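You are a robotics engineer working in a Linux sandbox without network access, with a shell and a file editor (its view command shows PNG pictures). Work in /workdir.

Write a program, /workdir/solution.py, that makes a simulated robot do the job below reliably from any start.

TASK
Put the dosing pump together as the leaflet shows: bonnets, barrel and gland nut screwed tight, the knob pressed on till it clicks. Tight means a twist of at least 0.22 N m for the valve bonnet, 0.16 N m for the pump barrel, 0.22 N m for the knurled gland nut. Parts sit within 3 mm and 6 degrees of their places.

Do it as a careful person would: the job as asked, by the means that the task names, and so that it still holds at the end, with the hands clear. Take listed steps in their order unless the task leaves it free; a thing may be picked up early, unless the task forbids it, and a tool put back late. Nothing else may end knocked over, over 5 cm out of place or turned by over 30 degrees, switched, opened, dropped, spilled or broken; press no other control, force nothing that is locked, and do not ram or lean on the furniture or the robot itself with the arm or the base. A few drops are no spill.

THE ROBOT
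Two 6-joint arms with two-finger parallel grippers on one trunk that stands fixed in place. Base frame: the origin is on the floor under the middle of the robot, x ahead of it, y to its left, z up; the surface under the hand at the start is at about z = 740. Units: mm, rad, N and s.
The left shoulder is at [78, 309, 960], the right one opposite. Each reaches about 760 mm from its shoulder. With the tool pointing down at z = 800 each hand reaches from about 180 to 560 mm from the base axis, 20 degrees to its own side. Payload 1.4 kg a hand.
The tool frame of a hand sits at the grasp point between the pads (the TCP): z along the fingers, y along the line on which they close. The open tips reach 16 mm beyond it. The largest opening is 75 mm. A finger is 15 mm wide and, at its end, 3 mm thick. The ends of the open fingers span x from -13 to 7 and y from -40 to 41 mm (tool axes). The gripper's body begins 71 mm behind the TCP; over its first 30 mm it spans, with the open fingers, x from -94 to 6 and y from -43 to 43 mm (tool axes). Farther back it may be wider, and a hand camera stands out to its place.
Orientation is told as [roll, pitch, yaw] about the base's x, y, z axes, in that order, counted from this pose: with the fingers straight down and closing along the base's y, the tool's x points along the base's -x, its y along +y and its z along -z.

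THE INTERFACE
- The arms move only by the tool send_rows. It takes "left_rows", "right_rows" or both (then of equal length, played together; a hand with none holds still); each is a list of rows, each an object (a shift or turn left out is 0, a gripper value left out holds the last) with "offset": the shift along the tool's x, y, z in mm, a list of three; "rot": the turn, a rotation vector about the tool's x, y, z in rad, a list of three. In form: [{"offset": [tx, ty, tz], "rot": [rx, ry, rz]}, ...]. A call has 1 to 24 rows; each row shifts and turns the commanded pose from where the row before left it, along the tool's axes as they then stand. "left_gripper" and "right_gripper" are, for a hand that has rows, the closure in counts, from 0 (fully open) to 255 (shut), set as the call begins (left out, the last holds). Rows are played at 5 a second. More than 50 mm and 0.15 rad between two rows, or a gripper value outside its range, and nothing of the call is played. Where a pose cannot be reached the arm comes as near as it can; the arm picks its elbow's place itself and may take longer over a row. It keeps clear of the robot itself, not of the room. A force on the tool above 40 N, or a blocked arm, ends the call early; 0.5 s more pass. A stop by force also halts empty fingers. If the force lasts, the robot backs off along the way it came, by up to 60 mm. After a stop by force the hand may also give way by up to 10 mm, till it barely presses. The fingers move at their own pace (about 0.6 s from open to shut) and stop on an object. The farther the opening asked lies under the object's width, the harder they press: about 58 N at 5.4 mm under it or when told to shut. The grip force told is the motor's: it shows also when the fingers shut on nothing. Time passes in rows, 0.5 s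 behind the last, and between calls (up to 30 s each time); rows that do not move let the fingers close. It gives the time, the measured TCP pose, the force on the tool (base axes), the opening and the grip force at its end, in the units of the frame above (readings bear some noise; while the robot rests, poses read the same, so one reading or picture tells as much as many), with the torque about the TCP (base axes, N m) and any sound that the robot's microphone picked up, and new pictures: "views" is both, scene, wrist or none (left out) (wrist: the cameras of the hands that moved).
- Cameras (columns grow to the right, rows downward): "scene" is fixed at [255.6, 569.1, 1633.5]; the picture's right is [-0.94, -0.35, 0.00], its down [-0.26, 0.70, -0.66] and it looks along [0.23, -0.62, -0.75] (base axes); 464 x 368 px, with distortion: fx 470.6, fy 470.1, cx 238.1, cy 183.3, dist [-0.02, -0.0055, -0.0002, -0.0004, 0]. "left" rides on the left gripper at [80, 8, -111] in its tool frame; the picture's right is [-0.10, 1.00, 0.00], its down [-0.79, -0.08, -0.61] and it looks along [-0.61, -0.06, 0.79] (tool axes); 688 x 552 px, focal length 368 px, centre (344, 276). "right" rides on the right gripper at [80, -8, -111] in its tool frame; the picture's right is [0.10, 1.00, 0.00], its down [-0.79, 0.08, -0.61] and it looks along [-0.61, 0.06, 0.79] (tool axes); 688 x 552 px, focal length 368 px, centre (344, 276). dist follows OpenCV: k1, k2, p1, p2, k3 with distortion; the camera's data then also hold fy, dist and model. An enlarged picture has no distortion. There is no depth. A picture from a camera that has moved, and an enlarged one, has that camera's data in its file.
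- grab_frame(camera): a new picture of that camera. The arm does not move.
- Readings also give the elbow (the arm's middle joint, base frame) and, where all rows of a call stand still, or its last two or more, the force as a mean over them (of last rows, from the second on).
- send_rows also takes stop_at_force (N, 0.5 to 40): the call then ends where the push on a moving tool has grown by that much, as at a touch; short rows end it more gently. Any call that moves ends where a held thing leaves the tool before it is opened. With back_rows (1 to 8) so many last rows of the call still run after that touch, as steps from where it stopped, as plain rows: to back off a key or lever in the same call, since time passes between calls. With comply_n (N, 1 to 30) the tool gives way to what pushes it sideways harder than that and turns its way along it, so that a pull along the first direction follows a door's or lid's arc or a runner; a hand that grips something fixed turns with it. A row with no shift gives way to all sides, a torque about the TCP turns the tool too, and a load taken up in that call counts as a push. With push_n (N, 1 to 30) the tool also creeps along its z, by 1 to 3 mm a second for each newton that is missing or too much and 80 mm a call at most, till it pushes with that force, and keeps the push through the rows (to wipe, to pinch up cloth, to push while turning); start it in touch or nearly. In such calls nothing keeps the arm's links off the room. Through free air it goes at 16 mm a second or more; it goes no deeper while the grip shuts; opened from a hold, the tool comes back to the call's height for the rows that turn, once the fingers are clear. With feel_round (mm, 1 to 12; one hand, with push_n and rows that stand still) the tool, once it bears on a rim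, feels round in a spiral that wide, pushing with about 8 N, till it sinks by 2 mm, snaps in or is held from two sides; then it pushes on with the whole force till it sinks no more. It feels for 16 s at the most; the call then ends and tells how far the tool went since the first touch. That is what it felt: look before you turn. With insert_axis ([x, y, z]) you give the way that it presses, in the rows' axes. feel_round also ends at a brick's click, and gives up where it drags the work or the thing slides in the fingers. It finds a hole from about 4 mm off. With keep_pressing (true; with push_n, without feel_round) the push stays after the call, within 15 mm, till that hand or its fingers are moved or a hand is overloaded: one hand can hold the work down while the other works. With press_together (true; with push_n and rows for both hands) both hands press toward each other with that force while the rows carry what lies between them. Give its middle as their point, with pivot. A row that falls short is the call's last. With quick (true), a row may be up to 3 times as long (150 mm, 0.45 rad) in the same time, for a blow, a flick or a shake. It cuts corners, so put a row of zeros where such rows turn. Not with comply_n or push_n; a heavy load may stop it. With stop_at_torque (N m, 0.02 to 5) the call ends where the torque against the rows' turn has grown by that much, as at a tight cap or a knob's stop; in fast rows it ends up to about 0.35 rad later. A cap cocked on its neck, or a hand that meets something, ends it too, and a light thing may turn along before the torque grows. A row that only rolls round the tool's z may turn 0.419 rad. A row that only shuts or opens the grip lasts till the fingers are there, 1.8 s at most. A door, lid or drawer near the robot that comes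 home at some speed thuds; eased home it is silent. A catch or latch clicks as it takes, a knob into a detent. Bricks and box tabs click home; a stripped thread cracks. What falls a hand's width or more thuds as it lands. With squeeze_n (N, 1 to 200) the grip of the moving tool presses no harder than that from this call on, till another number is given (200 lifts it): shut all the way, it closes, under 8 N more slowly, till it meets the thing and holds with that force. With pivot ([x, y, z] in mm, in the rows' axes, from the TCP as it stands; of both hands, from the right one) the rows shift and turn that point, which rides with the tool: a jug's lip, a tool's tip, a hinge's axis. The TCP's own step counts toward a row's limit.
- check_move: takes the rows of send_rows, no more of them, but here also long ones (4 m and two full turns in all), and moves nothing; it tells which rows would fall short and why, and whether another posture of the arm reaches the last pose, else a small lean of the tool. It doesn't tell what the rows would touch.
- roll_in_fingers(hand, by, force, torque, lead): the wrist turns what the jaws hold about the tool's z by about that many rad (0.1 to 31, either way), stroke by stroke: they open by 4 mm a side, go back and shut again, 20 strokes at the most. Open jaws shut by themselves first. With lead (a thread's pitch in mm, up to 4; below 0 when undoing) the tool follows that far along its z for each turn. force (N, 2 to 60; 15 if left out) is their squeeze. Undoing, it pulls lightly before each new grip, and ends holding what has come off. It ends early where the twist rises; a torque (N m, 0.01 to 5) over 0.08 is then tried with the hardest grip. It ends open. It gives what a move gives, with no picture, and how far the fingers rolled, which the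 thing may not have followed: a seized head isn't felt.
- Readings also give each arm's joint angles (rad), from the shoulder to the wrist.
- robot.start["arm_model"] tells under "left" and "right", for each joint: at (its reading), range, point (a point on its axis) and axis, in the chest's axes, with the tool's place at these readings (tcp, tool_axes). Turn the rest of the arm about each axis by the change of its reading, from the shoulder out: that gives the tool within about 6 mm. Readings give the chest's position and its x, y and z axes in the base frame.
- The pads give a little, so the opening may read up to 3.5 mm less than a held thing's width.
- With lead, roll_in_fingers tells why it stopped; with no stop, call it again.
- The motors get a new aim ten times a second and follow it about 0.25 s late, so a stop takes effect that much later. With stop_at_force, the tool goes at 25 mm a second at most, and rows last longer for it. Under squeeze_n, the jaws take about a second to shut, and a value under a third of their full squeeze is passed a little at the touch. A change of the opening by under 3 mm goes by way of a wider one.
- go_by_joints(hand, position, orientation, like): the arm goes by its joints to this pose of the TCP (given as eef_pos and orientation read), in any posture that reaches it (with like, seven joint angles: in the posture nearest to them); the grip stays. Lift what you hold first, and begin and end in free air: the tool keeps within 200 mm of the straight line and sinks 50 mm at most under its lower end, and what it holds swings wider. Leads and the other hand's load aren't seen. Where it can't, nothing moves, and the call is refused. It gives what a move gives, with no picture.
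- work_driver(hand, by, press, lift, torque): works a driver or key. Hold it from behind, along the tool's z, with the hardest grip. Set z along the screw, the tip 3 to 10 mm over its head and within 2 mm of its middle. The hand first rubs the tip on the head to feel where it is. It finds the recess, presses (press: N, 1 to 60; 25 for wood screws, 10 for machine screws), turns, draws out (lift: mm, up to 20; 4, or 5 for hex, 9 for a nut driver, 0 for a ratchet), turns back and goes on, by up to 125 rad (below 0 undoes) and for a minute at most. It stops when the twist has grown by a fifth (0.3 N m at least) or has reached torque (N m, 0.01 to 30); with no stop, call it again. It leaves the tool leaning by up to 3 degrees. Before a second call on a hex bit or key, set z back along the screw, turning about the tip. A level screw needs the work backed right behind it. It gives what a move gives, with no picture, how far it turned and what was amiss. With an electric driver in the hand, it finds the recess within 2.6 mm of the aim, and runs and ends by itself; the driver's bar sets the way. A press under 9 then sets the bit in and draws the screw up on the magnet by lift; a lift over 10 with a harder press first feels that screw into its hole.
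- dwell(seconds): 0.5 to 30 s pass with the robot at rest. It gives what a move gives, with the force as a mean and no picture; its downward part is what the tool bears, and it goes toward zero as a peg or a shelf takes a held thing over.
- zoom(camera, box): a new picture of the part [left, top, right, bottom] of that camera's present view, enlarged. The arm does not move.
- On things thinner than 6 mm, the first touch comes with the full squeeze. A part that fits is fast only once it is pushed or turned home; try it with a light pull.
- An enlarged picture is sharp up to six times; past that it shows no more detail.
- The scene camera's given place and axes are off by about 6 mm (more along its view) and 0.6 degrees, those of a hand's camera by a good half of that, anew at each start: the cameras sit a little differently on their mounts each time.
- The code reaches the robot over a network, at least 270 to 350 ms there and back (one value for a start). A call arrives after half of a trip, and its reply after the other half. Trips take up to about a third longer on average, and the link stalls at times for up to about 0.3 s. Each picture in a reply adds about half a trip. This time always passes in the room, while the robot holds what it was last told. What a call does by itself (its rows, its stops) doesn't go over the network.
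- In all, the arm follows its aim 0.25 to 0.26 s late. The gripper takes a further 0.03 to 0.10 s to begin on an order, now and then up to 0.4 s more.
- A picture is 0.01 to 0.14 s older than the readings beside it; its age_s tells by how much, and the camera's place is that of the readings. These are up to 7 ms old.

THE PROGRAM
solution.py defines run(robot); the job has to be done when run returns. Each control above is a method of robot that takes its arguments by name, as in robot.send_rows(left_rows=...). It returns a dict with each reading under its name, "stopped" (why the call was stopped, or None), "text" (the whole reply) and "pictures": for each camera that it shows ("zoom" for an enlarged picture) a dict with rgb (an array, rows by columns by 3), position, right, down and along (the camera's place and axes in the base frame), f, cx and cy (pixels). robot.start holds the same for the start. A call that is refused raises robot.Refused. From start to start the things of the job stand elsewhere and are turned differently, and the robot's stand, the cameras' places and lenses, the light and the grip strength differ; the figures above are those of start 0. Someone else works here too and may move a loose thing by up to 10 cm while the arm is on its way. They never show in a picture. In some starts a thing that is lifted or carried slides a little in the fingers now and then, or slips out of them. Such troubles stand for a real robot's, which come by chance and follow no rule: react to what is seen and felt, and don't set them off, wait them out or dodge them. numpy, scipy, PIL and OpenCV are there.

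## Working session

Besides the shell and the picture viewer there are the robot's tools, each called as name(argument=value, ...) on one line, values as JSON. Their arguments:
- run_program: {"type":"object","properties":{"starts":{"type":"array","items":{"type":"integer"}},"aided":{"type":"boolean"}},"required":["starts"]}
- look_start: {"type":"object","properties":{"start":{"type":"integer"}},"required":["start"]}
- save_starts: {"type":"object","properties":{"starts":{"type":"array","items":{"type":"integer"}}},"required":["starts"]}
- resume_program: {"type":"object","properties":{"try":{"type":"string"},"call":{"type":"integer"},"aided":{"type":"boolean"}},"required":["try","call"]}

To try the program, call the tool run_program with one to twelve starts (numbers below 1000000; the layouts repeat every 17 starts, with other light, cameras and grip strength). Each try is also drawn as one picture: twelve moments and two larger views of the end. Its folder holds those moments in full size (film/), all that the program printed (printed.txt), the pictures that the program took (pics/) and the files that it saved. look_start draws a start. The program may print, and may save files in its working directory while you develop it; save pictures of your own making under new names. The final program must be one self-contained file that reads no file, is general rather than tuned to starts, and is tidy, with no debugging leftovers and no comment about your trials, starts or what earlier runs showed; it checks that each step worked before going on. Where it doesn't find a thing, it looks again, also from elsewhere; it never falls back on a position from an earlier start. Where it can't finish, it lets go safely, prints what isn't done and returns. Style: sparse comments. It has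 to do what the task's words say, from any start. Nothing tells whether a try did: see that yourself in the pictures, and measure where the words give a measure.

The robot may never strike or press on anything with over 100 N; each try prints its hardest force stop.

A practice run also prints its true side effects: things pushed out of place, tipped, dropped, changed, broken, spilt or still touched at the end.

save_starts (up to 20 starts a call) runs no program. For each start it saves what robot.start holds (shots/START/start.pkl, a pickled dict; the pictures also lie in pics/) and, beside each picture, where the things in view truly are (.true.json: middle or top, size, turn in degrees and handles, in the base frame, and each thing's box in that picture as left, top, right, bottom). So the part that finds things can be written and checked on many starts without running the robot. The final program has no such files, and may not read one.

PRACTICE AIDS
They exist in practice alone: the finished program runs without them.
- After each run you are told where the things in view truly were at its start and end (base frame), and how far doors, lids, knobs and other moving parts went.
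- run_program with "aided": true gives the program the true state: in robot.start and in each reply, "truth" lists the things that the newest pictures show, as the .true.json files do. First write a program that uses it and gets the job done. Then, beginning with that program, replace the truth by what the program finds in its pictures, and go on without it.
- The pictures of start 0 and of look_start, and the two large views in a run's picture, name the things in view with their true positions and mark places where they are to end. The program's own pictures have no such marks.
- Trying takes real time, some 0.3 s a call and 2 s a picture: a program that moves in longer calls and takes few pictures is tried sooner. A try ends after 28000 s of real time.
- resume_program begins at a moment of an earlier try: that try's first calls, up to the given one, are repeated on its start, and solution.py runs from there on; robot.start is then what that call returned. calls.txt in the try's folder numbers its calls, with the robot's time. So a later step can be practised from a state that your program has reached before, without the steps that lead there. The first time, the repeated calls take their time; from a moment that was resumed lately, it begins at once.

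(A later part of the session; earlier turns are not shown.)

```bash
cd /workdir && cat src/kin.py src/shapes.py src/vision.py
```

```text
from collections import namedtuple
from contextlib import suppress
from functools import lru_cache

import numpy as np
import cv2
from scipy.linalg import block_diag
from scipy.spatial.transform import Rotation

DOWN = np.diag([-1.0, 1.0, -1.0])
UP = np.array([0.0, 0.0, 1.0])
JOINTS = [0, 1, 3, 4, 5, 6]
TABLE = 740.0
rad = np.radians
norm = np.linalg.norm


def unit(v):
    return v / norm(v, axis=-1, keepdims=True)


def skew(v):
    return np.cross(np.eye(3), np.asarray(v, float)[..., None, :])


def rot(v):
    K, angle = skew(v), norm(v, axis=-1)[..., None, None]
    return np.eye(3) + np.sinc(angle / np.pi) * K + .5 * np.sinc(angle / 2 / np.pi) ** 2 * K @ K


def rotvec(R):
    return Rotation.from_matrix(R).as_rotvec()


def pose(R, p):
    T = np.zeros(np.broadcast_shapes(np.shape(R)[:-2], np.shape(p)[:-1]) + (4, 4))
    T[..., :3, :3], T[..., :3, 3], T[..., 3, 3] = R, p, 1
    return T


def shifted(T, by):
    return pose(T[..., :3, :3], T[..., :3, 3] + by)


def twisted(T, twist):
    return pose(rot(twist[..., 3:]) @ T[..., :3, :3], T[..., :3, 3] + twist[..., :3])


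def inv(T):
    return pose(T[:3, :3].T, -T[:3, :3].T @ T[:3, 3])


def apply(T, P):
    P = np.asarray(P, float)
    return P @ np.swapaxes(T[..., :3, :3], -1, -2) + (T[..., :3, 3] if P.ndim == 1 else T[..., None, :3, 3])


def attitude(heading, lean):
    """Tool axes with level jaws; the hand camera looks toward the heading, the fingers lean that way."""
    return rot(np.multiply.outer(heading, UP)) @ rot(np.multiply.outer(lean, [0, -1, 0])) @ DOWN


class Chain:
    def __init__(self, model, chest):
        pick = lambda key: np.array(model[key], float)[JOINTS]
        self.at, self.range = pick("at"), pick("range")
        self.point, self.axis = pick("point") + chest, unit(pick("axis"))
        self.home = pose(nearest_rotation(np.array(model["tool_axes"], float).T), np.array(model["tcp"]) + chest)
        p, a = self.point, self.axis
        self.base = p[0, :2]
        out = np.cross(a[1], UP)
        self.azimuth = np.arctan2(out[1], out[0])
        z = self.home[:3, 2]
        wrist = p[4] + a[4] * ((p[3] - p[4]) @ a[4])
        flat = np.array([[(x - p[0]) @ out, x[2]] for x in (p[1], p[2], p[3], wrist)])
        self.shoulder = flat[0]
        links = np.diff(flat, axis=0)
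        self.length = norm(links, axis=1)
        self.wrist = apply(inv(self.home), wrist)
        self.signs = np.array([a[0, 2], 1, 1, 1, np.sign(a[4] @ np.cross(a[1], z)), np.sign(a[5] @ z)])
        self.zero = np.zeros(6)
        self.zero = self.at - self.ik(self.home)[0]

    def fk(self, q, frames=False):
        """The tool's pose for one posture or a stack of them; with frames, also each joint's point and axis."""
        T, points, axes = np.broadcast_to(np.eye(4), q.shape[:-1] + (4, 4)), [], []
        for p, a, d in zip(self.point, self.axis, np.moveaxis(q - self.at, -1, 0)):
            points.append(T[..., :3, :3] @ p + T[..., :3, 3])
            axes.append(T[..., :3, :3] @ a)
            R = rot(np.multiply.outer(d, a))
            T = T @ pose(R, p - R @ p)
        return (T @ self.home, np.stack(points, -2), np.stack(axes, -2)) if frames else T @ self.home

    def ik(self, T):
        """Joint angles for one pose or a stack of them, and the stretch of the elbow (1 is straight)."""
        R, p = T[..., :3, :3], T[..., :3, 3]
        w = p + R @ self.wrist
        d = w[..., :2] - self.base
        az = np.arctan2(d[..., 1], d[..., 0])
        out = np.stack([np.cos(az), np.sin(az), 0 * az], -1)
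        side = np.cross(UP, out)
        z = R[..., 2]
        a4 = np.arctan2((z * out).sum(-1), z[..., 2]) % (2 * np.pi)
        swing = -np.arcsin(np.clip((z * side).sum(-1), -1, 1))
        l2, l3, l4 = self.length
        r = norm(d, axis=-1) - self.shoulder[0] - l4 * np.sin(a4)
        h = w[..., 2] - self.shoulder[1] - l4 * np.cos(a4)
        span = np.hypot(r, h)
        bend = np.arccos(np.clip((span ** 2 - l2 ** 2 - l3 ** 2) / (2 * l2 * l3), -1, 1))
        a2 = np.arctan2(r, h) - np.arctan2(l3 * np.sin(bend), l2 + l3 * np.cos(bend))
        hinge = unit(np.cross(side, z))
        roll = np.arctan2(-(hinge * R[..., 1]).sum(-1), (hinge * R[..., 0]).sum(-1))
        q = np.stack([az, a2, bend, a4 - a2 - bend, swing, roll], -1) * self.signs + self.zero
        return q, span / (l2 + l3)


def nearest_rotation(M):
    u, _, vt = np.linalg.svd(M)
    return u @ vt


def read_pose(reply, hand):
    return pose(Rotation.from_euler("xyz", reply[hand + "_orientation"]).as_matrix() @ DOWN, reply[hand + "_eef_pos"])


def camera_pose(picture):
    return pose(nearest_rotation(np.array([picture[k] for k in ("right", "down", "along")]).T), picture["position"])


# Outlines of the round parts: radius, height, strength of the rim there, strength of the wall that follows.
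PROFILES = {
    "seat": [(4.5, 0, .5, 0), (5.7, 0, .4, 0), (7.2, 2.8, .3, 1), (7, 8, 0, 0), (14.05, 8, 1, 1), (14.1, 16.45, 1, 0),
             (13.5, 17, 0, 0), (6.1, 17, 1, 0), (4.5, 15, .7, 0)],
    "poppet": [(0, 0, 0, 0), (2.5, 0, .5, 0), (3.75, 1.6, .5, 1), (3.95, 14, 0, 0), (9.3, 13.9, 1, 1), (9.45, 22.95, 1, 0),
               (3.9, 23, .3, 1), (3.95, 28, .3, 1), (2.6, 30, .5, 0), (0, 30, 0, 0)],
    "spring": [(5.3, 0, 0, 0), (6.9, 0, 0, 0), (6.9, 16, 0, 0), (5.3, 16, 0, 0)],
    "ring": [(13.8, .65, .5, 0), (15, 0, 0, 0), (19.4, .1, 1, 1), (19.5, 7.15, 1, 0), (19, 7.8, 0, 0), (14.75, 7.8, .3, 0),
             (13.5, 6.3, 1, 0)],
    "bush": [(6.4, 0, .5, 0), (14, 0, 0, 0), (15.8, 1.6, .5, 1), (15.9, 6.9, 0, 0), (18.95, 6.9, 1, 1), (19, 14.95, 1, 0),
             (6.4, 14.95, 1, 0)],
    "knob": [(0, 0, 0, 0), (12.8, .7, 1, 1), (12.8, 19, .7, 1), (10.95, 22, 1, 0), (0, 22, 0, 0)],
    "nut": [(20.6, 0, .5, 0), (25.05, .3, .3, .3), (25.3, 23.35, .5, 0), (24.1, 25, 1, 0), (8.65, 25, 1, 0),
            (9.1, 22.2, .4, 0), (20, 22, 0, 0)],
    "barrel": [(16.5, 0, 0, 0), (25.45, .1, .3, .3), (25.3, 21, .4, 0), (20, 24.6, 1, .5), (20, 65.7, .7, 0),
               (19, 68, 0, 0), (20, 69.8, .5, 0), (19, 72, 0, 0), (20, 73.8, .5, 0), (19, 76, 0, 0), (20, 77.8, .7, 0),
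               (18.6, 79.9, 0, 0), (17.8, 79.9, 1, 0), (16.6, 77.5, 1, 0)],
    "bonnet": [(17, 0, .3, 0), (21.1, 0, .4, .3), (20.7, 23.3, .3, 0), (14.5, 26.3, 1, .5), (14.55, 49.4, 1, 0),
               (13.05, 51.55, .7, 0), (6.05, 51.55, .3, .3), (6.75, 60, 0, .3), (6.95, 64.6, .3, 1), (6, 69.1, 1, 0),
               (3.8, 69.1, 1, 0), (4, 40, 0, 0)],
    "piston": [(0, 0, 0, 0), (15, 0, 0, 0), (15.95, 2, 1, 1), (15.8, 8.3, 1, 1), (15.8, 10.6, 1, 1), (15.85, 19.2, 1, 0),
               (15.5, 20, 0, 0), (5.8, 20, 0, .7), (5.85, 103, .5, 0), (4.4, 105, .5, 0), (0, 105, 0, 0)],
    "rod": [(0, 0, 0, 0), (5.85, 0, 0, .7), (5.85, 14, 1, 0), (4.4, 16, 1, 0), (0, 16, 0, 0)],
    "port": [(7.6, 0, 0, 0), (14.5, 0, 0, 0), (16.1, 2, .3, 0), (14.5, 4, 0, 0), (16.1, 6, .4, 0), (14.5, 8, 0, 0),
             (16.1, 10, .4, 0), (14.5, 12, 0, 0), (16, 14, .7, 0), (14.55, 16, 1, 0), (9, 16, 1, 0), (7.45, 14.25, 1, 0)],
    "boss": [(5, 0, 0, 0), (20.1, .45, .3, 0), (18.5, 2.5, 0, 0), (20.05, 4.55, .4, 0), (18.5, 6.5, 0, 0),
             (20, 8.55, .4, 0), (18.5, 10.5, 0, 0), (20, 12.55, .7, 0), (18.6, 14.1, .5, 0), (13, 14, .5, .5), (13, 17.9, 1, 0),
             (11.4, 20.05, 1, 0), (4.85, 20, 1, 0)],
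}
PAINT = {"seat": "white", "bush": "white", "piston": "white", "poppet": "red", "ring": "yellow", "knob": "black",
         "spring": "sparkle"}


class Shape:
    """A part that is round about its z axis, and what it shows to an eye in its x-z plane."""
    GRID = 0.1

    def __init__(self, kind):
        self.kind, self.paint = kind, PAINT.get(kind, "grey")
        self.profile = np.array(PROFILES[kind], float)
        self.radius, self.height = self.profile[:, :2].max(0)
        self.size = np.hypot(self.radius, self.height / 2)
        solid = np.zeros((int(self.height / self.GRID) + 4, int(self.radius / self.GRID) + 4), np.uint8)
        corners = np.round((self.profile[:, :2] / self.GRID + [0, 1]) * 16).astype(np.int32)
        self.solid = cv2.erode(cv2.fillPoly(solid, [corners], 1, shift=4), np.ones((3, 5))) > 0
        self.aspects, self.hull = {}, cv2.convexHull(np.float32(np.r_[self.profile[:, :2], [[0, 0], [0, self.height]]]))[:, 0]
        padded = np.uint8(np.pad(solid, ((200, 200), (0, 200))) == 0)
        self.gaps = (cv2.distanceTransform(padded, cv2.DIST_L2, 5) - cv2.distanceTransform(1 - padded, cv2.DIST_L2, 5)) * self.GRID

    def distance(self, r, z):
        cell = np.stack([z / self.GRID + 201, r / self.GRID])
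        last = np.reshape(self.gaps.shape, (2,) + (1,) * r.ndim) - 1
        near = np.clip(cell, 0, last)
        return self.gaps[tuple((near + .5).astype(int))] + np.hypot(*(cell - near)) * self.GRID

    def inside(self, P):
        r = np.minimum(np.hypot(P[..., 0], P[..., 1]) / self.GRID + .5, self.solid.shape[1] - 1)
        z = np.clip(P[..., 2] / self.GRID + 1.5, 0, self.solid.shape[0] - 1)
        return self.solid[z.astype(int), r.astype(int)]

    def edges(self, eye):
        rows = []
        for (r, z, rim, wall), (r1, z1, _, _) in zip(self.profile, np.roll(self.profile, -1, 0)):
            if rim:
                a = np.linspace(0, 2 * np.pi, int(max(12, 5 * r)), endpoint=False)
                c, s, one = np.cos(a), np.sin(a), np.ones(len(a))
                rows.append(np.c_[r * c, r * s, z * one, -s, c, 0 * one, rim * one])
            c = (r + (r1 - r) / (z1 - z) * (eye[2] - z)) / eye[0] if wall else 1
            if abs(c) < 1:
                n = int(max(2, abs(z1 - z) / 1.25))
                t = (np.arange(n)[:, None] + .5) / n
                for s in np.sqrt(1 - c * c) * np.array([1, -1]):
                    a, b = np.array([r * c, r * s, z]), np.array([r1 * c, r1 * s, z1])
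                    rows.append(np.c_[a + t * (b - a), np.tile(np.r_[unit(b - a), wall], (n, 1))])
        E = np.vstack(rows)
        steps = np.r_[np.geomspace(.3, 5, 12), np.arange(6, 100.)]
        return E[~self.inside(E[:, None, :3] + steps[:, None] * unit(eye - E[:, :3])[:, None]).any(1)]

    def aspect(self, step):
        """Edges (place, direction, strength), points on the face and points just beside it, from 3 * step degrees."""
        if step not in self.aspects:
            a = np.radians(np.clip(3 * step, .5, 179.5))
            toward, middle = np.array([np.sin(a), 0, np.cos(a)]), np.array([0, 0, self.height / 2])
            eye = middle + 220 * toward
            cell = np.sqrt(self.radius * self.size) / 6
            u = np.arange(-self.size * 1.3 - 6, self.size * 1.3 + 6, cell)
            plane = middle + u[:, None, None] * np.cross([0, 1, 0], toward) + u[None, :, None] * [0, 1, 0]
            rays = plane[:, :, None] + unit(plane - eye)[:, :, None] * np.arange(-self.size * 1.2, self.size * 1.2, .7)[:, None]
            hit = self.inside(rays)
            first = np.take_along_axis(rays, hit.argmax(2)[..., None, None], 2)[:, :, 0]
            hit = hit.any(2)
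            gap = cv2.distanceTransform(np.uint8(~hit), cv2.DIST_L2, 3) * cell
            face = first[hit]
            if self.kind == "piston":
                face = face[face[:, 2] < 21]
            if self.paint == "grey":
                ends = ~self.inside(face + [0, 0, 2 * np.sign(toward[2])])
                face = face[ends] if ends.sum() > 5 else face
            self.aspects[step] = self.edges(eye), face, plane[(gap > 2.5) & (gap < 2.5 + 1.5 * cell)]
        return self.aspects[step]


class Coil(Shape):
    def edges(self, eye):
        a = np.linspace(0, 2 * np.pi, 30, endpoint=False)
        c, s, one = np.cos(a), np.sin(a), np.ones(len(a))
        E = np.vstack([np.c_[6.1 * c, 6.1 * s, z * one, -s, c, 0 * one, one] for z in np.linspace(.8, 15.2, 7)])
        return E[(E[:, 0] > -1.5) | (np.abs(E[:, 2] - (15.2 if eye[2] > 8 else .8)) < .1)]


SHAPES = {kind: (Coil if kind == "spring" else Shape)(kind) for kind in PROFILES}


def sample(image, uv):
    flat = np.float32(uv).reshape(-1, 2)
    flat = np.resize(flat, (-(-len(flat) // 1024), 1024, 2))
    out = cv2.remap(image, flat, None, cv2.INTER_LINEAR, borderMode=cv2.BORDER_REPLICATE)
    return out.reshape(-1, *image.shape[2:])[:uv.size // 2].reshape(uv.shape[:-1] + image.shape[2:])


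def ramp(x, low, high):
    return np.clip((x - low) / (high - low), 0, 1)


def thin(points, count):
    return points[np.linspace(0, len(points) - 1, min(count, len(points))).astype(int)]


def facing(middle, axis):
    """Axes of a round part with its x turned to the camera, and the step of the angle it is seen from."""
    toward = -unit(middle)
    cos = (toward * axis).sum(-1)
    x = unit(toward - cos[..., None] * axis + 1e-9)
    axes = np.stack([x, np.cross(axis, x), axis + 0 * x], -1)
    return axes, np.round(np.degrees(np.arccos(np.clip(cos, -1, 1))) / 3).astype(int)


Sight = namedtuple("Sight", "shape middle axis covariance score")


class View:
    """A picture from a hand camera; all places are in the camera's own frame."""

    def __init__(self, rgb, f, centre, free, table):
        self.rgb, self.f, self.centre, self.table = rgb, f, centre, np.float32(table)
        self.free, self.smaller = np.pad(free[2:-2, 2:-2], 2), {}

    @property
    @lru_cache(6)
    def smooth(self):
        return cv2.GaussianBlur(np.float32(self.rgb), (0, 0), 0.7)

    def pixel(self, P):
        return P[..., :2] / np.maximum(P[..., 2:], 1) * self.f + self.centre

    def ray(self, uv):
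        d = (uv - self.centre) / self.f
        return np.concatenate([d, np.ones_like(d[..., :1])], -1)

    def shows(self, uv):
        h, w = self.free.shape
        i = np.clip(uv + .5, 0, [w - 1, h - 1]).astype(int)
        return self.free[i[..., 1], i[..., 0]] > 0

    def hide(self, shape, middle, axis):
        """Leave out what a held part covers."""
        x, a = unit(np.cross(axis, middle)), np.arange(24)[:, None] * np.pi / 12
        circle = np.cos(a) * x + np.sin(a) * np.cross(axis, x)
        rims = [self.pixel(middle + (z - shape.height / 2) * axis + (r + 1.5) * circle) for r, z in shape.profile[:, :2]]
        for pair in zip(rims, rims[1:] + rims):
            cv2.fillConvexPoly(self.free, cv2.convexHull(np.int32(np.vstack(pair))), 0)
        self.smaller = {}

    def reduced(self, distance, density):
        """The picture scaled down to about so many pixels per mm at that distance."""
        k = int(max(1, round(self.f / distance / density)))
        if k > 1 and k not in self.smaller:
            h, w = (n // k for n in self.free.shape)
            rgb = cv2.resize(np.float32(self.rgb[:h * k, :w * k]), (w, h), interpolation=cv2.INTER_AREA)
            free = self.free[k // 2:h * k:k, k // 2:w * k:k]
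            self.smaller[k] = View(rgb, self.f / k, (self.centre + .5) / k - .5, free, self.table)
        return self.smaller.get(k, self)

    @property
    @lru_cache(6)
    def maps(self):
        """Edge strength in eight directions, and how much each pixel is of each colour class."""
        gx, gy = (cv2.Sobel(self.smooth, -1, k, 1 - k, scale=1 / 8) for k in (1, 0))
        light = (self.smooth.mean(2) + 30) ** 2
        xx, xy, yy = ((a * b).sum(2) / light for a, b in ((gx, gx), (gx, gy), (gy, gy)))
        power = [np.sqrt(np.maximum(xx * np.cos(a) ** 2 + xy * np.sin(2 * a) + yy * np.sin(a) ** 2, 0))
                 for a in np.float32(np.arange(8) * np.pi / 8)]
        lines = [np.maximum(power[k] - 1.5 * power[k - 4], 0) for k in range(8)]
        lines = np.array([cv2.GaussianBlur(cv2.dilate(g / (g + .04), np.ones((3, 3))), (0, 0), 1) for g in lines])
        r, g, b = np.moveaxis(self.smooth / self.table * np.float32([.58, .78, 1]), 2, 0)
        blue, top = (b - r) / (b + r + .15), np.maximum(np.maximum(r, g), b)
        grey = ramp(blue, .15, .08) * ramp(blue, -.22, -.12)
        warm, green = ramp(blue, -.15, -.3), (g - b) / np.maximum(r - b, .05)
        rough = np.sqrt(xx + yy)
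        metal = .8 * ramp(blue, .17, .08) * ramp(top, .3, .5)
        return {"lines": lines - .7 * lines.mean(0), "white": grey * ramp(top, .6, 1), "grey": grey * ramp(top, .3, .5),
                "black": ramp(top, .36, .2), "red": warm * ramp(green, .45, .3), "yellow": warm * ramp(green, .45, .6),
                "table": ramp(blue, .1, .17) * ramp(top, .25, .4) * ramp(rough, .12, .05),
                "sparkle": np.maximum(cv2.GaussianBlur(ramp(rough, .05, .25), (0, 0), .8), metal)}

    def scores(self, shape, middles, axis, count, coarse=False):
        """How well the edges, the colour and the colour just outside match with the part's middle at each place."""
        axes, steps = facing(middles, axis)
        steps = steps // 2 * 2
        out = np.zeros((len(middles), 3))
        lines, paint = self.maps["lines"], self.maps[shape.paint]
        for step in np.unique(steps):
            pick = steps == step
            E, face, halo = shape.aspect(step)
            turn = np.float32(axes[pick].transpose(1, 0, 2))
            middle = np.float32(middles[pick].T[..., None])

            def pixels(P):
                X, Y, Z = turn @ np.float32(P - [0, 0, shape.height / 2]).T + middle
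                k = np.float32(self.f) / np.maximum(Z, 1)
                return X * k + np.float32(self.centre[0]), Y * k + np.float32(self.centre[1])

            def cells(u, v):
                h, w = self.free.shape
                i = np.clip(v + .5, 0, h - 1).astype(np.int32) * w + np.clip(u + .5, 0, w - 1).astype(np.int32)
                return i, self.free.ravel()[i]

            E = thin(E[E[:, 6] >= .5 * coarse], count)
            (u, v), (u1, v1) = pixels(E[:, :3]), pixels(E[:, :3] + E[:, 3:6])
            way = (np.arctan2(v1 - v, u1 - u) * (8 / np.pi) + 12.5).astype(np.int32) & 7
            i, seen = cells(u, v)
            weight = np.float32(E[:, 6])
            total = np.maximum(seen @ weight, .8 * weight.sum())
            out[pick, 0] = lines.ravel()[way * self.free.size + i] * seen @ weight / total
            for k, P in ((1, thin(face, count // 2)), (2, thin(halo, count // 3))):
                i, seen = cells(*pixels(P))
                out[pick, k] = (paint.ravel()[i] * seen).sum(1) / np.maximum(seen.sum(1), .7 * len(P))
        return out

    def nearest_edges(self, uv, normal, reach):
        steps = np.arange(-reach - 1, reach + 1.1, .5)
        line = uv[:, None] + steps[:, None] * normal[:, None]
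        along = (normal[:, ::-1] * [1, -1])[:, None]
        colour = sum(sample(self.smooth, line + k * along) for k in (-1.2, 0, 1.2)) / 3
        slope = norm(colour[:, 2:] - colour[:, :-2], axis=-1)
        a, b, c, steps = slope[:, :-2], slope[:, 1:-1], slope[:, 2:], steps[2:-2]
        strength = b / (b + .06 * (colour[:, 2:-2].mean(-1) + 30)) * ((b >= a) & (b > c))
        best = np.arange(len(uv)), (strength * np.exp(-.5 * (steps / (.6 * reach)) ** 2)).argmax(1)
        a, b, c = a[best], b[best], c[best]
        return steps[best[1]] + np.clip(.25 * (a - c) / np.minimum(a - 2 * b + c, -1e-9), -.5, .5), strength[best]

    def pull(self, P, D, weight, about, reach, clear=True):
        """Normal equations for the shift and the turn about a point that lay these edge points on the picture's."""
        uv = self.pixel(P)
        normal = unit(self.pixel(P + .01 * D) - uv + 1e-12)[:, ::-1] * [1, -1]
        seen = self.shows(uv) * weight * clear
        miss, strength = self.nearest_edges(uv, normal, reach)
        G = self.f / P[:, 2:] * np.c_[normal, -(normal * P[:, :2]).sum(1) / P[:, 2]]
        score = (seen * strength * np.exp(-.5 * miss ** 2)).sum() / max(seen.sum(), .25 * weight.sum())
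        return np.c_[G, np.cross(P - about, G)], miss, seen * strength, score

    def refine(self, shape, middle, axis, slack, tilt=0.05, depth=0.05, clear=None):
        """Fit a part within `slack` mm of the place given; `clear` tells which points about its middle aren't hidden."""
        start = np.r_[middle, axis]
        ray, distance = unit(middle), norm(middle)
        prior = np.zeros((6, 6))
        prior[:3, :3] = np.eye(3) / 30 ** 2 + np.outer(ray, ray) / (depth * distance) ** 2
        prior[3:, 3:] = np.eye(3) / tilt ** 2
        first, step = max(2.5, slack * self.f / distance), None
        for reach in np.r_[np.geomspace(first, 2, 3 + int(first > 5)), 2, 2]:
            before, (axes, step) = step, facing(middle, axis)
            E = shape.aspect(int(step))[0]
            P = (E[:, :3] - [0, 0, shape.height / 2]) @ axes.T
            if step != before:
                seen = True if clear is None else clear(P)
            J, miss, weight, score = self.pull(P + middle, E[:, 3:6] @ axes.T, E[:, 6], middle, reach, seen)
            J[:, 3:] = np.cross(J[:, 3:], axis)
            x, H = robust_step(J, miss, weight, reach, prior, np.r_[middle, axis] - start)
            middle, axis = middle + x[:3], unit(axis + x[3:])
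        ray, distance = unit(middle), norm(middle)
        floor = np.diag([.12 ** 2] * 3 + [.006 ** 2] * 3) * 1.0
        floor[:3, :3] += np.outer(ray, ray) * distance ** 2 * (.005 ** 2 + (.2 * distance / self.f / shape.radius) ** 2)
        return Sight(shape, middle, axis, np.linalg.inv(H) + floor, score)


def robust_step(J, miss, weight, reach, prior, drift):
    x = np.zeros(J.shape[1])
    for _ in range(3):
        w = weight / (1 + ((miss - J @ x) / (.3 * reach)) ** 2) * min(1, 40 / max(weight.sum(), 1)) / .35 ** 2
        H = J.T @ (J * w[:, None]) + prior
        x = np.linalg.solve(H, J.T @ (w * miss) - prior @ drift)
    return x, H


def peaks(places, values, spacing, count, least):
    values, out = values.copy(), []
    while len(out) < count and len(values) and values.max() > least:
        out.append(values.argmax())
        values[norm(places - places[out[-1]], axis=1) < spacing] = -np.inf
    return out


def merit(shape, scores):
    edges, paint, halo = np.moveaxis(scores, -1, 0)
    if shape.paint == "sparkle":
        return .3 * edges + paint - halo
    return edges + .3 * paint - (0 if shape.paint == "grey" else .3 * halo)


def candidates(view, shape, up, drop, axis, count, region):
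    """Likely places, within a region, for the middle of a part that lies `drop` below the camera."""
    h, w = view.free.shape
    uv = np.stack(np.meshgrid(np.arange(3, w - 3, 2), np.arange(3, h - 3, 2)), -1).reshape(-1, 2)
    width = int(shape.size * view.f / drop) * 2 + 1
    likely = cv2.blur(view.maps[shape.paint], (width, width)) > (.04 if shape.kind == "piston" else .12)
    uv = uv[(likely & (view.free > 0))[uv[:, 1], uv[:, 0]]]
    rays = view.ray(uv)
    middles = rays * (drop / np.maximum(-rays @ up, 1e-3))[:, None]
    middles = middles[region(middles)]
    if len(middles) > 1500:
        rough = merit(shape, view.scores(shape, middles, axis, 20, coarse=True))
        middles = middles[np.argsort(-rough)[:1500]]
    rough = merit(shape, view.scores(shape, middles, axis, 90))
    return [(rough[i], middles[i]) for i in peaks(middles, rough, shape.radius, count, .2)]


# Sections of a finger: tool z, near and far tool x, thickness.
FINGER = np.array([(15, 6, -6, 3), (0, 7, -18, 4.6), (-20, 7, -34, 8), (-36, 7, -46, 14.5), (-52, 8, -60, 24),
                   (-70, 8, -70, 24)])


def finger_edges(width):
    near, far = np.array([5.8, 0, 14.9]), np.array([-5.85, 0, 14.9])
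    lines = [(near + [0, 2.9, 0], [7, 4.55, 0], 20), (near, near + [0, 2.9, 0], 4), (near, far, 12),
             (far, [-25.6, 0, -10], 30)]
    E = np.vstack([np.c_[np.linspace(a, b, n + 4)[2:-2] + [0, width / 2, 0], np.tile(unit(np.subtract(b, a)), (n, 1))]
                   for a, b, n in lines])
    E = np.vstack([E, E * [1, -1, 1, 1, -1, 1]])
    return E[:, :3], E[:, 3:]


def mask_fingers(view, tool, width, margin):
    """Mark the gripper in the view; `tool` is the tool's pose in the camera's frame."""
    hulls = [[(x, y, z) for x in (8, -60) for y in (-70, 70) for z in (-62, -75)]]
    for side in (1, -1):
        for pair in zip(FINGER, FINGER[1:]):
            hulls.append([(x, side * (width / 2 + y), z) for z, *xs, thick in pair for x in xs for y in (0, thick)])
    mask = np.zeros_like(view.free)
    for hull in hulls:
        cv2.fillConvexPoly(mask, cv2.convexHull(np.int32(view.pixel(apply(tool, hull)))), 1)
    mask[int(max(0, view.pixel(apply(tool, [8, 0, -62]))[1])):] = 1
    grow = int(margin * view.f / 140) * 2 + 1
    return 1 - cv2.dilate(mask, np.ones((grow, grow)))


def fit_fingers(view, tool, width):
    """The tool's pose in the camera's frame, as the open fingers show it; and how well they matched."""
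    P, D = finger_edges(width)
    small = view.reduced(140, 1.5)
    grid = np.arange(-9, 9.1, .6)
    shifts = np.stack(np.meshgrid(grid, grid, np.arange(-12, 13, 3.)), -1).reshape(-1, 1, 3)
    Q, way = apply(tool, P), small.pixel(apply(tool, P + D)) - small.pixel(apply(tool, P))
    way = np.round(np.arctan2(way[:, 1], way[:, 0]) * 8 / np.pi + 4).astype(int) % 8
    i = np.clip(small.pixel(Q + shifts) + .5, 0, np.array(small.free.shape[::-1]) - 1).astype(int)
    x = np.r_[shifts[small.maps["lines"][way, i[..., 1], i[..., 0]].mean(1).argmax(), 0], 0, 0, 0]
    prior = np.diag(1 / np.r_[3, 3, 5, [.006] * 3] ** 2)
    for reach in (8, 5, 3, 2, 2):
        T = pose(rot(x[3:]), x[:3]) @ tool
        J, miss, weight, score = view.pull(apply(T, P), D @ T[:3, :3].T, np.ones(len(P)), x[:3], reach)
        x = x + robust_step(J, miss, weight, reach, prior, x)[0]
    return pose(rot(x[3:]), x[:3]) @ tool, score
```

```bash
cd /workdir && cat src/coil.py src/world.py src/arm.py
```

```text
COIL_TURNS = np.linspace(0, 6, 1200)
COIL_RISE = np.interp(COIL_TURNS, [0, 1, 5, 6], [-7.15, -5.45, 5.45, 7.15])
DENSITY, HALF = 4, 48


def wire_bands(image):
    bands = cv2.GaussianBlur(image, (0, 0), .9) - cv2.GaussianBlur(image, (0, 0), 3)
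    return bands / np.sqrt(cv2.GaussianBlur(bands ** 2, (0, 0), 5) + .04 ** 2)


def draw_coil(axis, phase, distance, scale):
    """The spring's wire as it shows straight ahead, light along its middle and dark at its sides."""
    x = unit(np.cross([1e-3, 1e-4, 1], axis))
    a = (2 * np.pi * COIL_TURNS + phase)[:, None]
    P = 6.15 * (np.cos(a) * x + np.sin(a) * np.cross(axis, x)) + COIL_RISE[:, None] * axis
    uv = P[:, :2] / (1 + P[:, 2:] / distance)
    across, t = unit(np.gradient(uv, axis=0) + 1e-9)[:, ::-1] * [1, -1], np.linspace(-1, 1, 11)
    order = np.argsort(-P[:, 2])
    i = np.int32(np.clip((uv[order, None] + .95 * t[:, None] * across[order, None]) * DENSITY * scale + HALF + .5, 0, 2 * HALF))
    image = np.full((2 * HALF + 1,) * 2, .3, np.float32)
    image[i[..., 1], i[..., 0]] = 1 - t ** 2
    return wire_bands(image * .6)


def fit_coil(view, middle, axes, slack, clear=None):
    """Match the spring's wire near a place, starting from each of these axes."""
    distance, ray = norm(middle), unit(middle)
    R = rot(unit(np.cross(UP, ray) + 1e-12) * np.arccos(ray[2]))
    n = HALF + int(slack * DENSITY) + 2
    grid = np.stack(np.meshgrid(*[np.arange(-n, n + 1) / DENSITY] * 2), -1) @ R[:, :2].T + middle
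    view = view.reduced(middle[2], 1.3 * DENSITY)
    uv = view.pixel(grid)
    seen = np.float32(view.shows(uv) if clear is None else view.shows(uv) & clear(grid))
    patch = wire_bands(sample(np.sqrt(np.float32(view.rgb[..., 0]) / 255), uv)) * cv2.erode(seen, np.ones((5, 5)))

    def match(axis, phase, scale, low, high):
        drawn = draw_coil(axis, phase, distance, scale)
        window = (slice(low[1], high[1] + 2 * HALF + 1), slice(low[0], high[0] + 2 * HALF + 1))
        shown = np.maximum(cv2.matchTemplate(seen[window], drawn ** 2, cv2.TM_CCORR) / (drawn ** 2).sum(), .6)
        fit = cv2.matchTemplate(patch[window], drawn, cv2.TM_CCORR) / (drawn ** 2).sum() / np.sqrt(shown)
        return fit.max(), low + cv2.minMaxLoc(fit)[3]

    last = np.full(2, 2 * (n - HALF))
    starts = [(*match(axis, phase, 1, last * 0, last), axis, phase, 1)
              for axis in np.reshape(axes, (-1, 3)) @ R for phase in np.arange(8) * np.pi / 4]
    fits = []
    for best in sorted(starts, key=lambda s: -s[0])[:4]:
        for step in (.16, .08, .08, .04, .04, .02):
            for change in np.vstack([np.eye(5), -np.eye(5)]) * step:
                _, at, axis, phase, scale = best
                trial = unit(axis + change[:3]), phase + 4 * change[3], scale + .3 * change[4]
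                best = max(best, (*match(*trial, np.maximum(at - 3, 0), np.minimum(at + 3, last)), *trial), key=lambda s: s[0])
        fits.append(best)
    score, at, axis, _, scale = max(fits, key=lambda s: s[0])
    middle = (middle + R[:, :2] @ (at - last / 2) / DENSITY) / scale
    covariance = block_diag(np.eye(3) * .35 ** 2 + np.outer(ray, ray) * (.03 * distance) ** 2, np.eye(3) * .06 ** 2)
    return Sight(SHAPES["spring"], middle, R @ axis, covariance, score)


class Rig:
    """An arm's true geometry: the chain of its readings, and the errors that the hand camera reveals."""
    # Joint offsets, sag under the hand's weight, gear play, shift of the shoulder, tilt of the camera.
    MEAN = np.r_[np.zeros(6), rad([0, 1, 2.5, 6.5, 9, 0]), rad([-.15, -.1, 0, 0, -.05, -.05]), np.zeros(3), rad([0, -.3, 0])]
    SPREAD = np.r_[rad([1.5, 1.5, 1.5, 2.5, 2.5, 2.5]), rad([.01, 1.5, 1.5, 2.5, 4, .01]), rad([.12] * 6), [8, 8, 6], rad([.3] * 3)]
    WOBBLE, STRAINED = np.r_[[.4] * 3, rad([.12] * 3)], np.r_[[1.5] * 3, rad([.4] * 3)]

    def __init__(self, world, start, hand):
        self.world, self.slot = world, world.add(self.MEAN, self.SPREAD)
        self.chain = Chain(start["arm_model"][hand], np.array(start["chest position"]))
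        self.told_mount = inv(read_pose(start, hand)) @ camera_pose(start["pictures"][hand])
        self.finger_mount = self.told_mount
        self.last = None

    @property
    def errors(self):
        return self.world.x[self.slot]

    @property
    def mount(self):
        tilt = pose(rot(self.errors[21:]), [0, 0, 0])
        return tilt @ self.finger_mount

    def levers(self, q):
        T, points, axes = self.chain.fk(q, True)
        return (np.cross(apply(T, [-44, 0, -110])[..., None, :] - points, -UP) * axes).sum(-1) / 1000

    def bend(self, q, sense):
        """What the joints' true angles exceed their readings by."""
        return self.errors[:6] + self.errors[6:12] * self.levers(q) + self.errors[12:18] * sense

    def touch_up(self, q):
        """The leftover error seen in the newest picture, which holds only near its posture."""
        if self.last is None:
            return np.zeros(6)
        return np.multiply.outer(np.exp(-((q - self.last.q) ** 2).sum(-1) / .4 ** 2), self.last.wobble)

    def tool(self, q, sense=0):
        return twisted(shifted(self.chain.fk(q + self.bend(q, sense)), self.errors[18:21]), self.touch_up(q))

    def joints(self, T, sense=0):
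        """The readings at which the tool truly has this pose, and the stretch of the elbow."""
        T = shifted(T, -self.errors[18:21])
        q = self.chain.ik(T)[0] - self.errors[:6]
        true, stretch = self.chain.ik(twisted(T, -self.touch_up(q)))
        return true - self.bend(true - self.bend(q, 0), sense), stretch

    def linear(self, q, sense):
        """The tool's pose, and its shift and turn for each error term."""
        T, points, axes = self.chain.fk(q + self.bend(q, sense), True)
        turn = np.c_[np.cross(axes, T[:3, 3] - points), axes]
        twists = np.vstack([turn, turn * self.levers(q)[:, None], turn * sense[:, None], np.eye(6)[:3],
                            np.c_[np.zeros((3, 3)), T[:3, :3].T]])
        return shifted(T, self.errors[18:21]), twists


class Thing:
    def __init__(self, world, shape, middle, axis, floor, spread):
        """`floor` is the height of what it stands on, if that is known."""
        self.world, self.shape, self.kind, self.axis, self.floor = world, shape, shape.kind, axis, floor
        self.rest = None if floor is None else floor + shape.height / 2
        self.slot = world.add(middle, np.full(3, spread))
        self.size, self.evidence, self.loose = shape.size, 0, shape.kind not in ("port", "boss")

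    @property
    def middle(self):
        return self.world.x[self.slot]

    @property
    def bottom(self):
        return self.middle - self.axis * self.shape.height / 2

    def distance(self, P):
        d = P - self.bottom
        z = d @ self.axis
        return self.shape.distance(np.sqrt(np.maximum((d * d).sum(-1) - z * z, 0)), z)


class Box:
    def __init__(self, T, half):
        self.T, self.half, self.middle, self.size = T, np.array(half, float), T[:3, 3], norm(half)

    def distance(self, P):
        d = np.abs((P - self.middle) @ self.T[:3, :3]) - self.half
        return norm(np.maximum(d, 0), axis=-1) + np.minimum(d.max(-1), 0)


class Look:
    def __init__(self, rig, q, sense, view):
        self.rig, self.q, self.sense, self.view = rig, q, sense, view
        self.sights, self.shows_load, self.wobble, self.spread = [], False, np.zeros(6), Rig.WOBBLE

    @property
    def camera(self):
        return twisted(self.rig.linear(self.q, self.sense)[0], self.wobble) @ self.rig.mount

    def shows(self, thing):
        return any(thing is seen for seen, _ in self.sights)


class World:
    """Least squares over the arms' errors and the places of the things, from all pictures so far."""
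    OPEN = 16

    def __init__(self):
        self.x, self.H, self.b = np.zeros(0), np.zeros((0, 0)), np.zeros(0)
        self.covariance, self.looks, self.standing = np.zeros((0, 0)), [], []

    def add(self, mean, spread):
        n, weight = len(self.x), 1 / np.square(spread)
        self.x, self.b = np.r_[self.x, mean], np.r_[self.b, weight * mean]
        self.H, self.covariance = block_diag(self.H, np.diag(weight)), block_diag(self.covariance, np.diag(1 / weight))
        return slice(n, len(self.x))

    def thing(self, shape, middle, axis=UP, floor=None, spread=100):
        thing = Thing(self, shape, middle, axis, floor, spread)
        if floor is not None:
            self.standing.append(thing)
        return thing

    def residuals(self, look, sights):
        T, twists = look.rig.linear(look.q, look.sense)
        C = T @ look.rig.mount
        R, misses, motions = C[:3, :3].T, [], []
        J = np.zeros((6 * len(sights), len(self.x)))
        for k, (thing, sight) in enumerate(sights):
            misses += [sight.middle - R @ (thing.middle - C[:3, 3]), (sight.axis - R @ thing.axis) * (thing.axis[2] == 1)]
            motions.append(np.block([[-R, R @ skew(thing.middle - T[:3, 3])], [0 * R, R @ skew(thing.axis) * (thing.axis[2] == 1)]]))
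            J[6 * k:6 * k + 3, thing.slot] = R
        A = np.vstack(motions)
        J[:, look.rig.slot] = A @ twists.T
        return np.concatenate(misses), J, A * look.spread

    def mismatch(self, look, thing, sight):
        r, J, A = self.residuals(look, [(thing, sight)])
        return r @ np.linalg.solve(J @ self.covariance @ J.T + A @ A.T + sight.covariance, r)

    def doubt(self, look, thing):
        """How far the thing may be from where this picture should show it, across the line of sight."""
        _, J, A = self.residuals(look, [(thing, Sight(None, thing.middle, thing.axis, None, 0))])
        across = skew(unit(apply(inv(look.camera), thing.middle)))
        return np.sqrt(np.linalg.eigvalsh(across @ (J @ self.covariance @ J.T + A @ A.T)[:3, :3] @ across.T)[-1])

    def normal(self, look, trust):
        r, J, A = self.residuals(look, look.sights)
        scale = np.ones(len(look.sights))
        for _ in range(1 if trust else 3):
            W = np.linalg.inv(block_diag(*[s.covariance * k for (_, s), k in zip(look.sights, scale)]) + A @ A.T)
            wobble = A.T @ W @ r
            left = (r - A @ wobble).reshape(-1, 6)
            scale = [1 + e @ np.linalg.solve(s.covariance, e) / 10 for e, (_, s) in zip(left, look.sights)]
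        look.wobble = wobble * look.spread
        H = J.T @ W @ J
        return H, J.T @ W @ r + H @ self.x

    def see(self, look, thing, sight):
        look.sights.append((thing, sight))
        if look not in self.looks:
            self.looks.append(look)

    def solve(self, rounds=3):
        while len(self.looks) > self.OPEN:
            H, b = self.normal(self.looks.pop(0), False)
            self.H, self.b = self.H + H, self.b + b
        for k in range(rounds):
            H, b = self.H.copy(), self.b.copy()
            for thing in self.standing:
                z = thing.slot.stop - 1
                weight = 1 / (.3 ** 2 + (self.x[z] - thing.rest) ** 2 * (k > 0) / 3)
                H[z, z] += weight
                b[z] += weight * thing.rest
            for look in self.looks:
                more = self.normal(look, k == 0)
                H, b = H + more[0], b + more[1]
            self.covariance = np.linalg.inv(H)
            self.x = self.covariance @ b
        for look in self.looks:
            self.normal(look, False)
            if look.spread is Rig.WOBBLE:
                look.rig.last = look


# How far each joint trails its command while it moves.
FRICTION = rad([.37, 1.2, .7, .72, .68, .62])
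ROW_SHIFT, ROW_TURN = 48, 0.145


class Trouble(Exception):
    """A step didn't work out."""


class Stopped(Trouble):
    """The robot ended a move early."""


class Lost(Trouble):
    """A part isn't where it should be; it was last known at `place`."""

    def __init__(self, kind, place, why):
        super().__init__(f"the {kind} {why}")
        self.kind, self.place = kind, place


def steps_between(A, B, shift, turn):
    angle = rotvec(A[:3, :3].T @ B[:3, :3])
    n = int(np.ceil(max(norm(B[:3, 3] - A[:3, 3]) / shift, norm(angle) / turn, 1e-6)))
    t = np.arange(1, n + 1)[:, None] / n
    return pose(A[:3, :3] @ rot(t * angle), A[:3, 3] + t * (B[:3, 3] - A[:3, 3]))


class Arm:
    def __init__(self, robot, world, hand):
        self.robot, self.world, self.hand = robot, world, hand
        self.rig = Rig(world, robot.start, hand)
        self.chain, self.side = self.rig.chain, 1 if hand == "left" else -1
        self.load, self.tilt = None, np.zeros(3)
        self.sense, self.command, self.table = np.zeros(6), None, np.array([80., 108, 139])
        self.note(robot.start)

    def note(self, reply):
        self.reply, self.q = reply, self.chain.ik(read_pose(reply, self.hand))[0]
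        self.width = reply[self.hand + "_gripper_width"]

    @property
    def pose(self):
        return self.rig.tool(self.q, self.sense)

    def anchor(self):
        """Rows are steps from the commanded pose; a move by the joints makes that pose known."""
        T = shifted(self.chain.fk(self.q), 2 * UP)
        angles = Rotation.from_matrix(T[:3, :3] @ DOWN).as_euler("xyz")
        self.note(self.robot.go_by_joints(hand=self.hand, position=T[:3, 3].tolist(), orientation=angles.tolist(),
                                          like=self.reply[self.hand + "_joint angles"]))
        self.command = T

    def send(self, commands=(), still=1, opening=None, **options):
        """Play commanded joint angles, one to a row."""
        if self.command is None and len(commands):
            self.anchor()
        rows = []
        low, high = self.chain.range.T
        for goal in self.chain.fk(np.clip(np.reshape(commands, (-1, 6)), low + .01, high - .01)):
            for T in steps_between(self.command, goal, ROW_SHIFT, ROW_TURN):
                step = inv(self.command) @ T
                rows.append({"offset": step[:3, 3].tolist(), "rot": rotvec(step[:3, :3]).tolist()})
                self.command = T
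        rows += [{}] * still
        if opening is not None:
            options[self.hand + "_gripper"] = int(round(255 * (1 - np.clip(opening / 75, 0, 1))))
        views = options.pop("views", "none")
        for part in np.array_split(np.arange(len(rows)), [*range(len(rows) % 24 or 24, len(rows), 24)]):
            last = part[-1] == len(rows) - 1
            self.note(self.robot.send_rows(**{self.hand + "_rows": [rows[i] for i in part]}, **options,
                                           views=views if last else "none"))
            stopped = self.reply["stopped"] or "out of reach" in self.reply["text"]
            if stopped:
                log("STOP", self.reply["text"].split("\n")[0], self.reply["stopped"])
                self.command = self.chain.fk(self.q) if "is now the measured one" in self.reply["text"] else None
            if self.load is not None and self.width < 4:
                load, self.load = self.load, None
                raise Lost(load.shape.kind, apply(self.pose, load.middle), "fell from the fingers")
            if stopped:
                raise Stopped(f"the {self.hand} arm was stopped: {self.reply['stopped'] or 'out of reach'}")

    def lead(self, path, play=rad(.08)):
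        """Commands that draw the joints along a path in spite of their friction."""
        commands, before = [], self.q
        for q in path:
            self.sense = np.clip(self.sense + (q - before) / play, -1, 1)
            commands.append(q + self.sense * FRICTION)
            before = q
        return np.array(commands)

    def paced(self, path, speed, final):
        """A joint path in steps of `speed` mm to a row that shorten to `final` at its end."""
        path = np.vstack([self.q, path])
        T = self.chain.fk(path)
        turns = norm(rotvec(T[:-1, :3, :3].transpose(0, 2, 1) @ T[1:, :3, :3]), axis=1)
        way = np.r_[0, np.cumsum(np.maximum(norm(np.diff(T[:, :3, 3], axis=0), axis=1), 300 * turns) + 1e-6)]
        left, step = [0], final
        while left[-1] < way[-1]:
            left.append(left[-1] + step)
            step = min(speed, 1.6 * step, max(speed / 3, (way[-1] - left[-1]) / 2))
        marks = way[-1] * (1 - np.array(left[-2::-1]) / left[-1])
        return np.stack([np.interp(marks, way, joint) for joint in path.T], 1)

    def follow(self, path, speed=40, final=4, **options):
        self.send(self.lead(self.paced(path, speed, final)), **options)

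    @property
    def trim(self):
        """By how much the joints trail their commands more than was expected."""
        return np.zeros(6) if self.command is None else self.chain.ik(self.command)[0] - self.q - self.sense * FRICTION

    @property
    def foot(self):
        return PINCH if self.load is None else self.load.middle - self.load.axis * self.load.shape.height / 2

    def tipped(self, T, tilt):
        R, foot = rot(tilt), apply(T, self.foot)
        return pose(R @ T[:3, :3], foot + R @ (T[:3, 3] - foot))

    def lean_in(self, T):
        """A small tilt that, dying out on the way down from a pose, keeps every joint moving: none then sticks."""
        tilts = np.stack(np.meshgrid(*[rad([-2.5, 0, 2.5])] * 3), -1).reshape(-1, 3)
        end = self.rig.joints(shifted(T, -RUN_UP * UP))[0]
        plain, moves = end - self.rig.joints(T)[0], end - self.rig.joints(self.tipped(T, tilts))[0]
        against = np.abs(plain) * (plain * moves < 0)
        return tilts[((np.abs(moves) / [.4, 1, .8, 1, 1, 1]).min(1) - 3 * against.sum(1)).argmax()]

    def carry_on(self, goals, speed, trim=None, **options):
        """Go on through true poses with the trim that the joints need now, or needed on such a way before."""
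        trim = self.trim if trim is None else trim
        path = np.vstack([self.line(goal, start) for start, goal in zip([self.pose] + goals, goals)])
        self.send(self.lead(self.paced(path, speed, 1), rad(.3)) + trim, **options)

    def line(self, T, start=None):
        """Joint angles along the straight way to a true pose."""
        return self.rig.joints(steps_between(self.pose if start is None else start, T, 3, .02), self.sense)[0]

    def look(self, box=None):
        """A picture from the hand camera at rest; with a box, an enlarged part of it."""
        if box is None:
            picture = self.robot.grab_frame(camera=self.hand)["pictures"][self.hand]
        else:
            picture = self.robot.zoom(camera=self.hand, box=[int(n) for n in box])["pictures"]["zoom"]
        return self.develop(picture)

    def develop(self, picture):
        pixels = picture["rgb"][::4, ::4].reshape(-1, 3).astype(float)
        blue = pixels[(pixels[:, 2] > 1.35 * pixels[:, 0]) & (pixels[:, 2] > 60)]
        if len(blue) > .1 * len(pixels):
            self.table = np.median(blue, 0)
        view = View(picture["rgb"], picture["f"], np.array([picture["cx"], picture["cy"]]) - .5,
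                    np.ones(picture["rgb"].shape[:2], np.uint8), self.table)
        view.free &= mask_fingers(view, inv(self.rig.mount), self.width, 1.2)
        q = self.chain.ik(camera_pose(picture) @ inv(self.rig.told_mount))[0]
        return Look(self.rig, q, self.sense.copy(), view)

    def glance(self):
        """The picture that came with the last move."""
        return self.develop(self.reply["pictures"][self.hand])

    def close_up(self, points, margin=8):
        """An enlarged picture of these points of the world."""
        lens = self.robot.start["pictures"][self.hand]
        h, w = lens["rgb"].shape[:2]
        P = apply(inv(self.pose @ self.rig.mount), points)
        uv = P[:, :2] / P[:, 2:] * lens["f"] + [lens["cx"], lens["cy"]]
        half = np.ptp(uv, axis=0) / 2 + margin * lens["f"] / P[:, 2].min()
        half = np.array([w, h]) * np.clip((half / [w, h]).max(), 1 / 12, .5)
        middle = np.clip((uv.min(0) + uv.max(0)) / 2, half, [w, h] - half)
        return self.look(np.round(np.r_[middle - half, middle + half]))

    def find_fingers(self):
        """Place the camera on the hand by what it shows of the open fingers."""
        view = self.close_up(apply(self.pose, finger_edges(self.width)[0]), 14).view
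        view.free[2:-2, 2:-2] = 1
        tool, score = fit_fingers(view, inv(self.rig.told_mount), 75)
        if score > .6:
            self.rig.finger_mount = inv(tool)
        return score > .6
```

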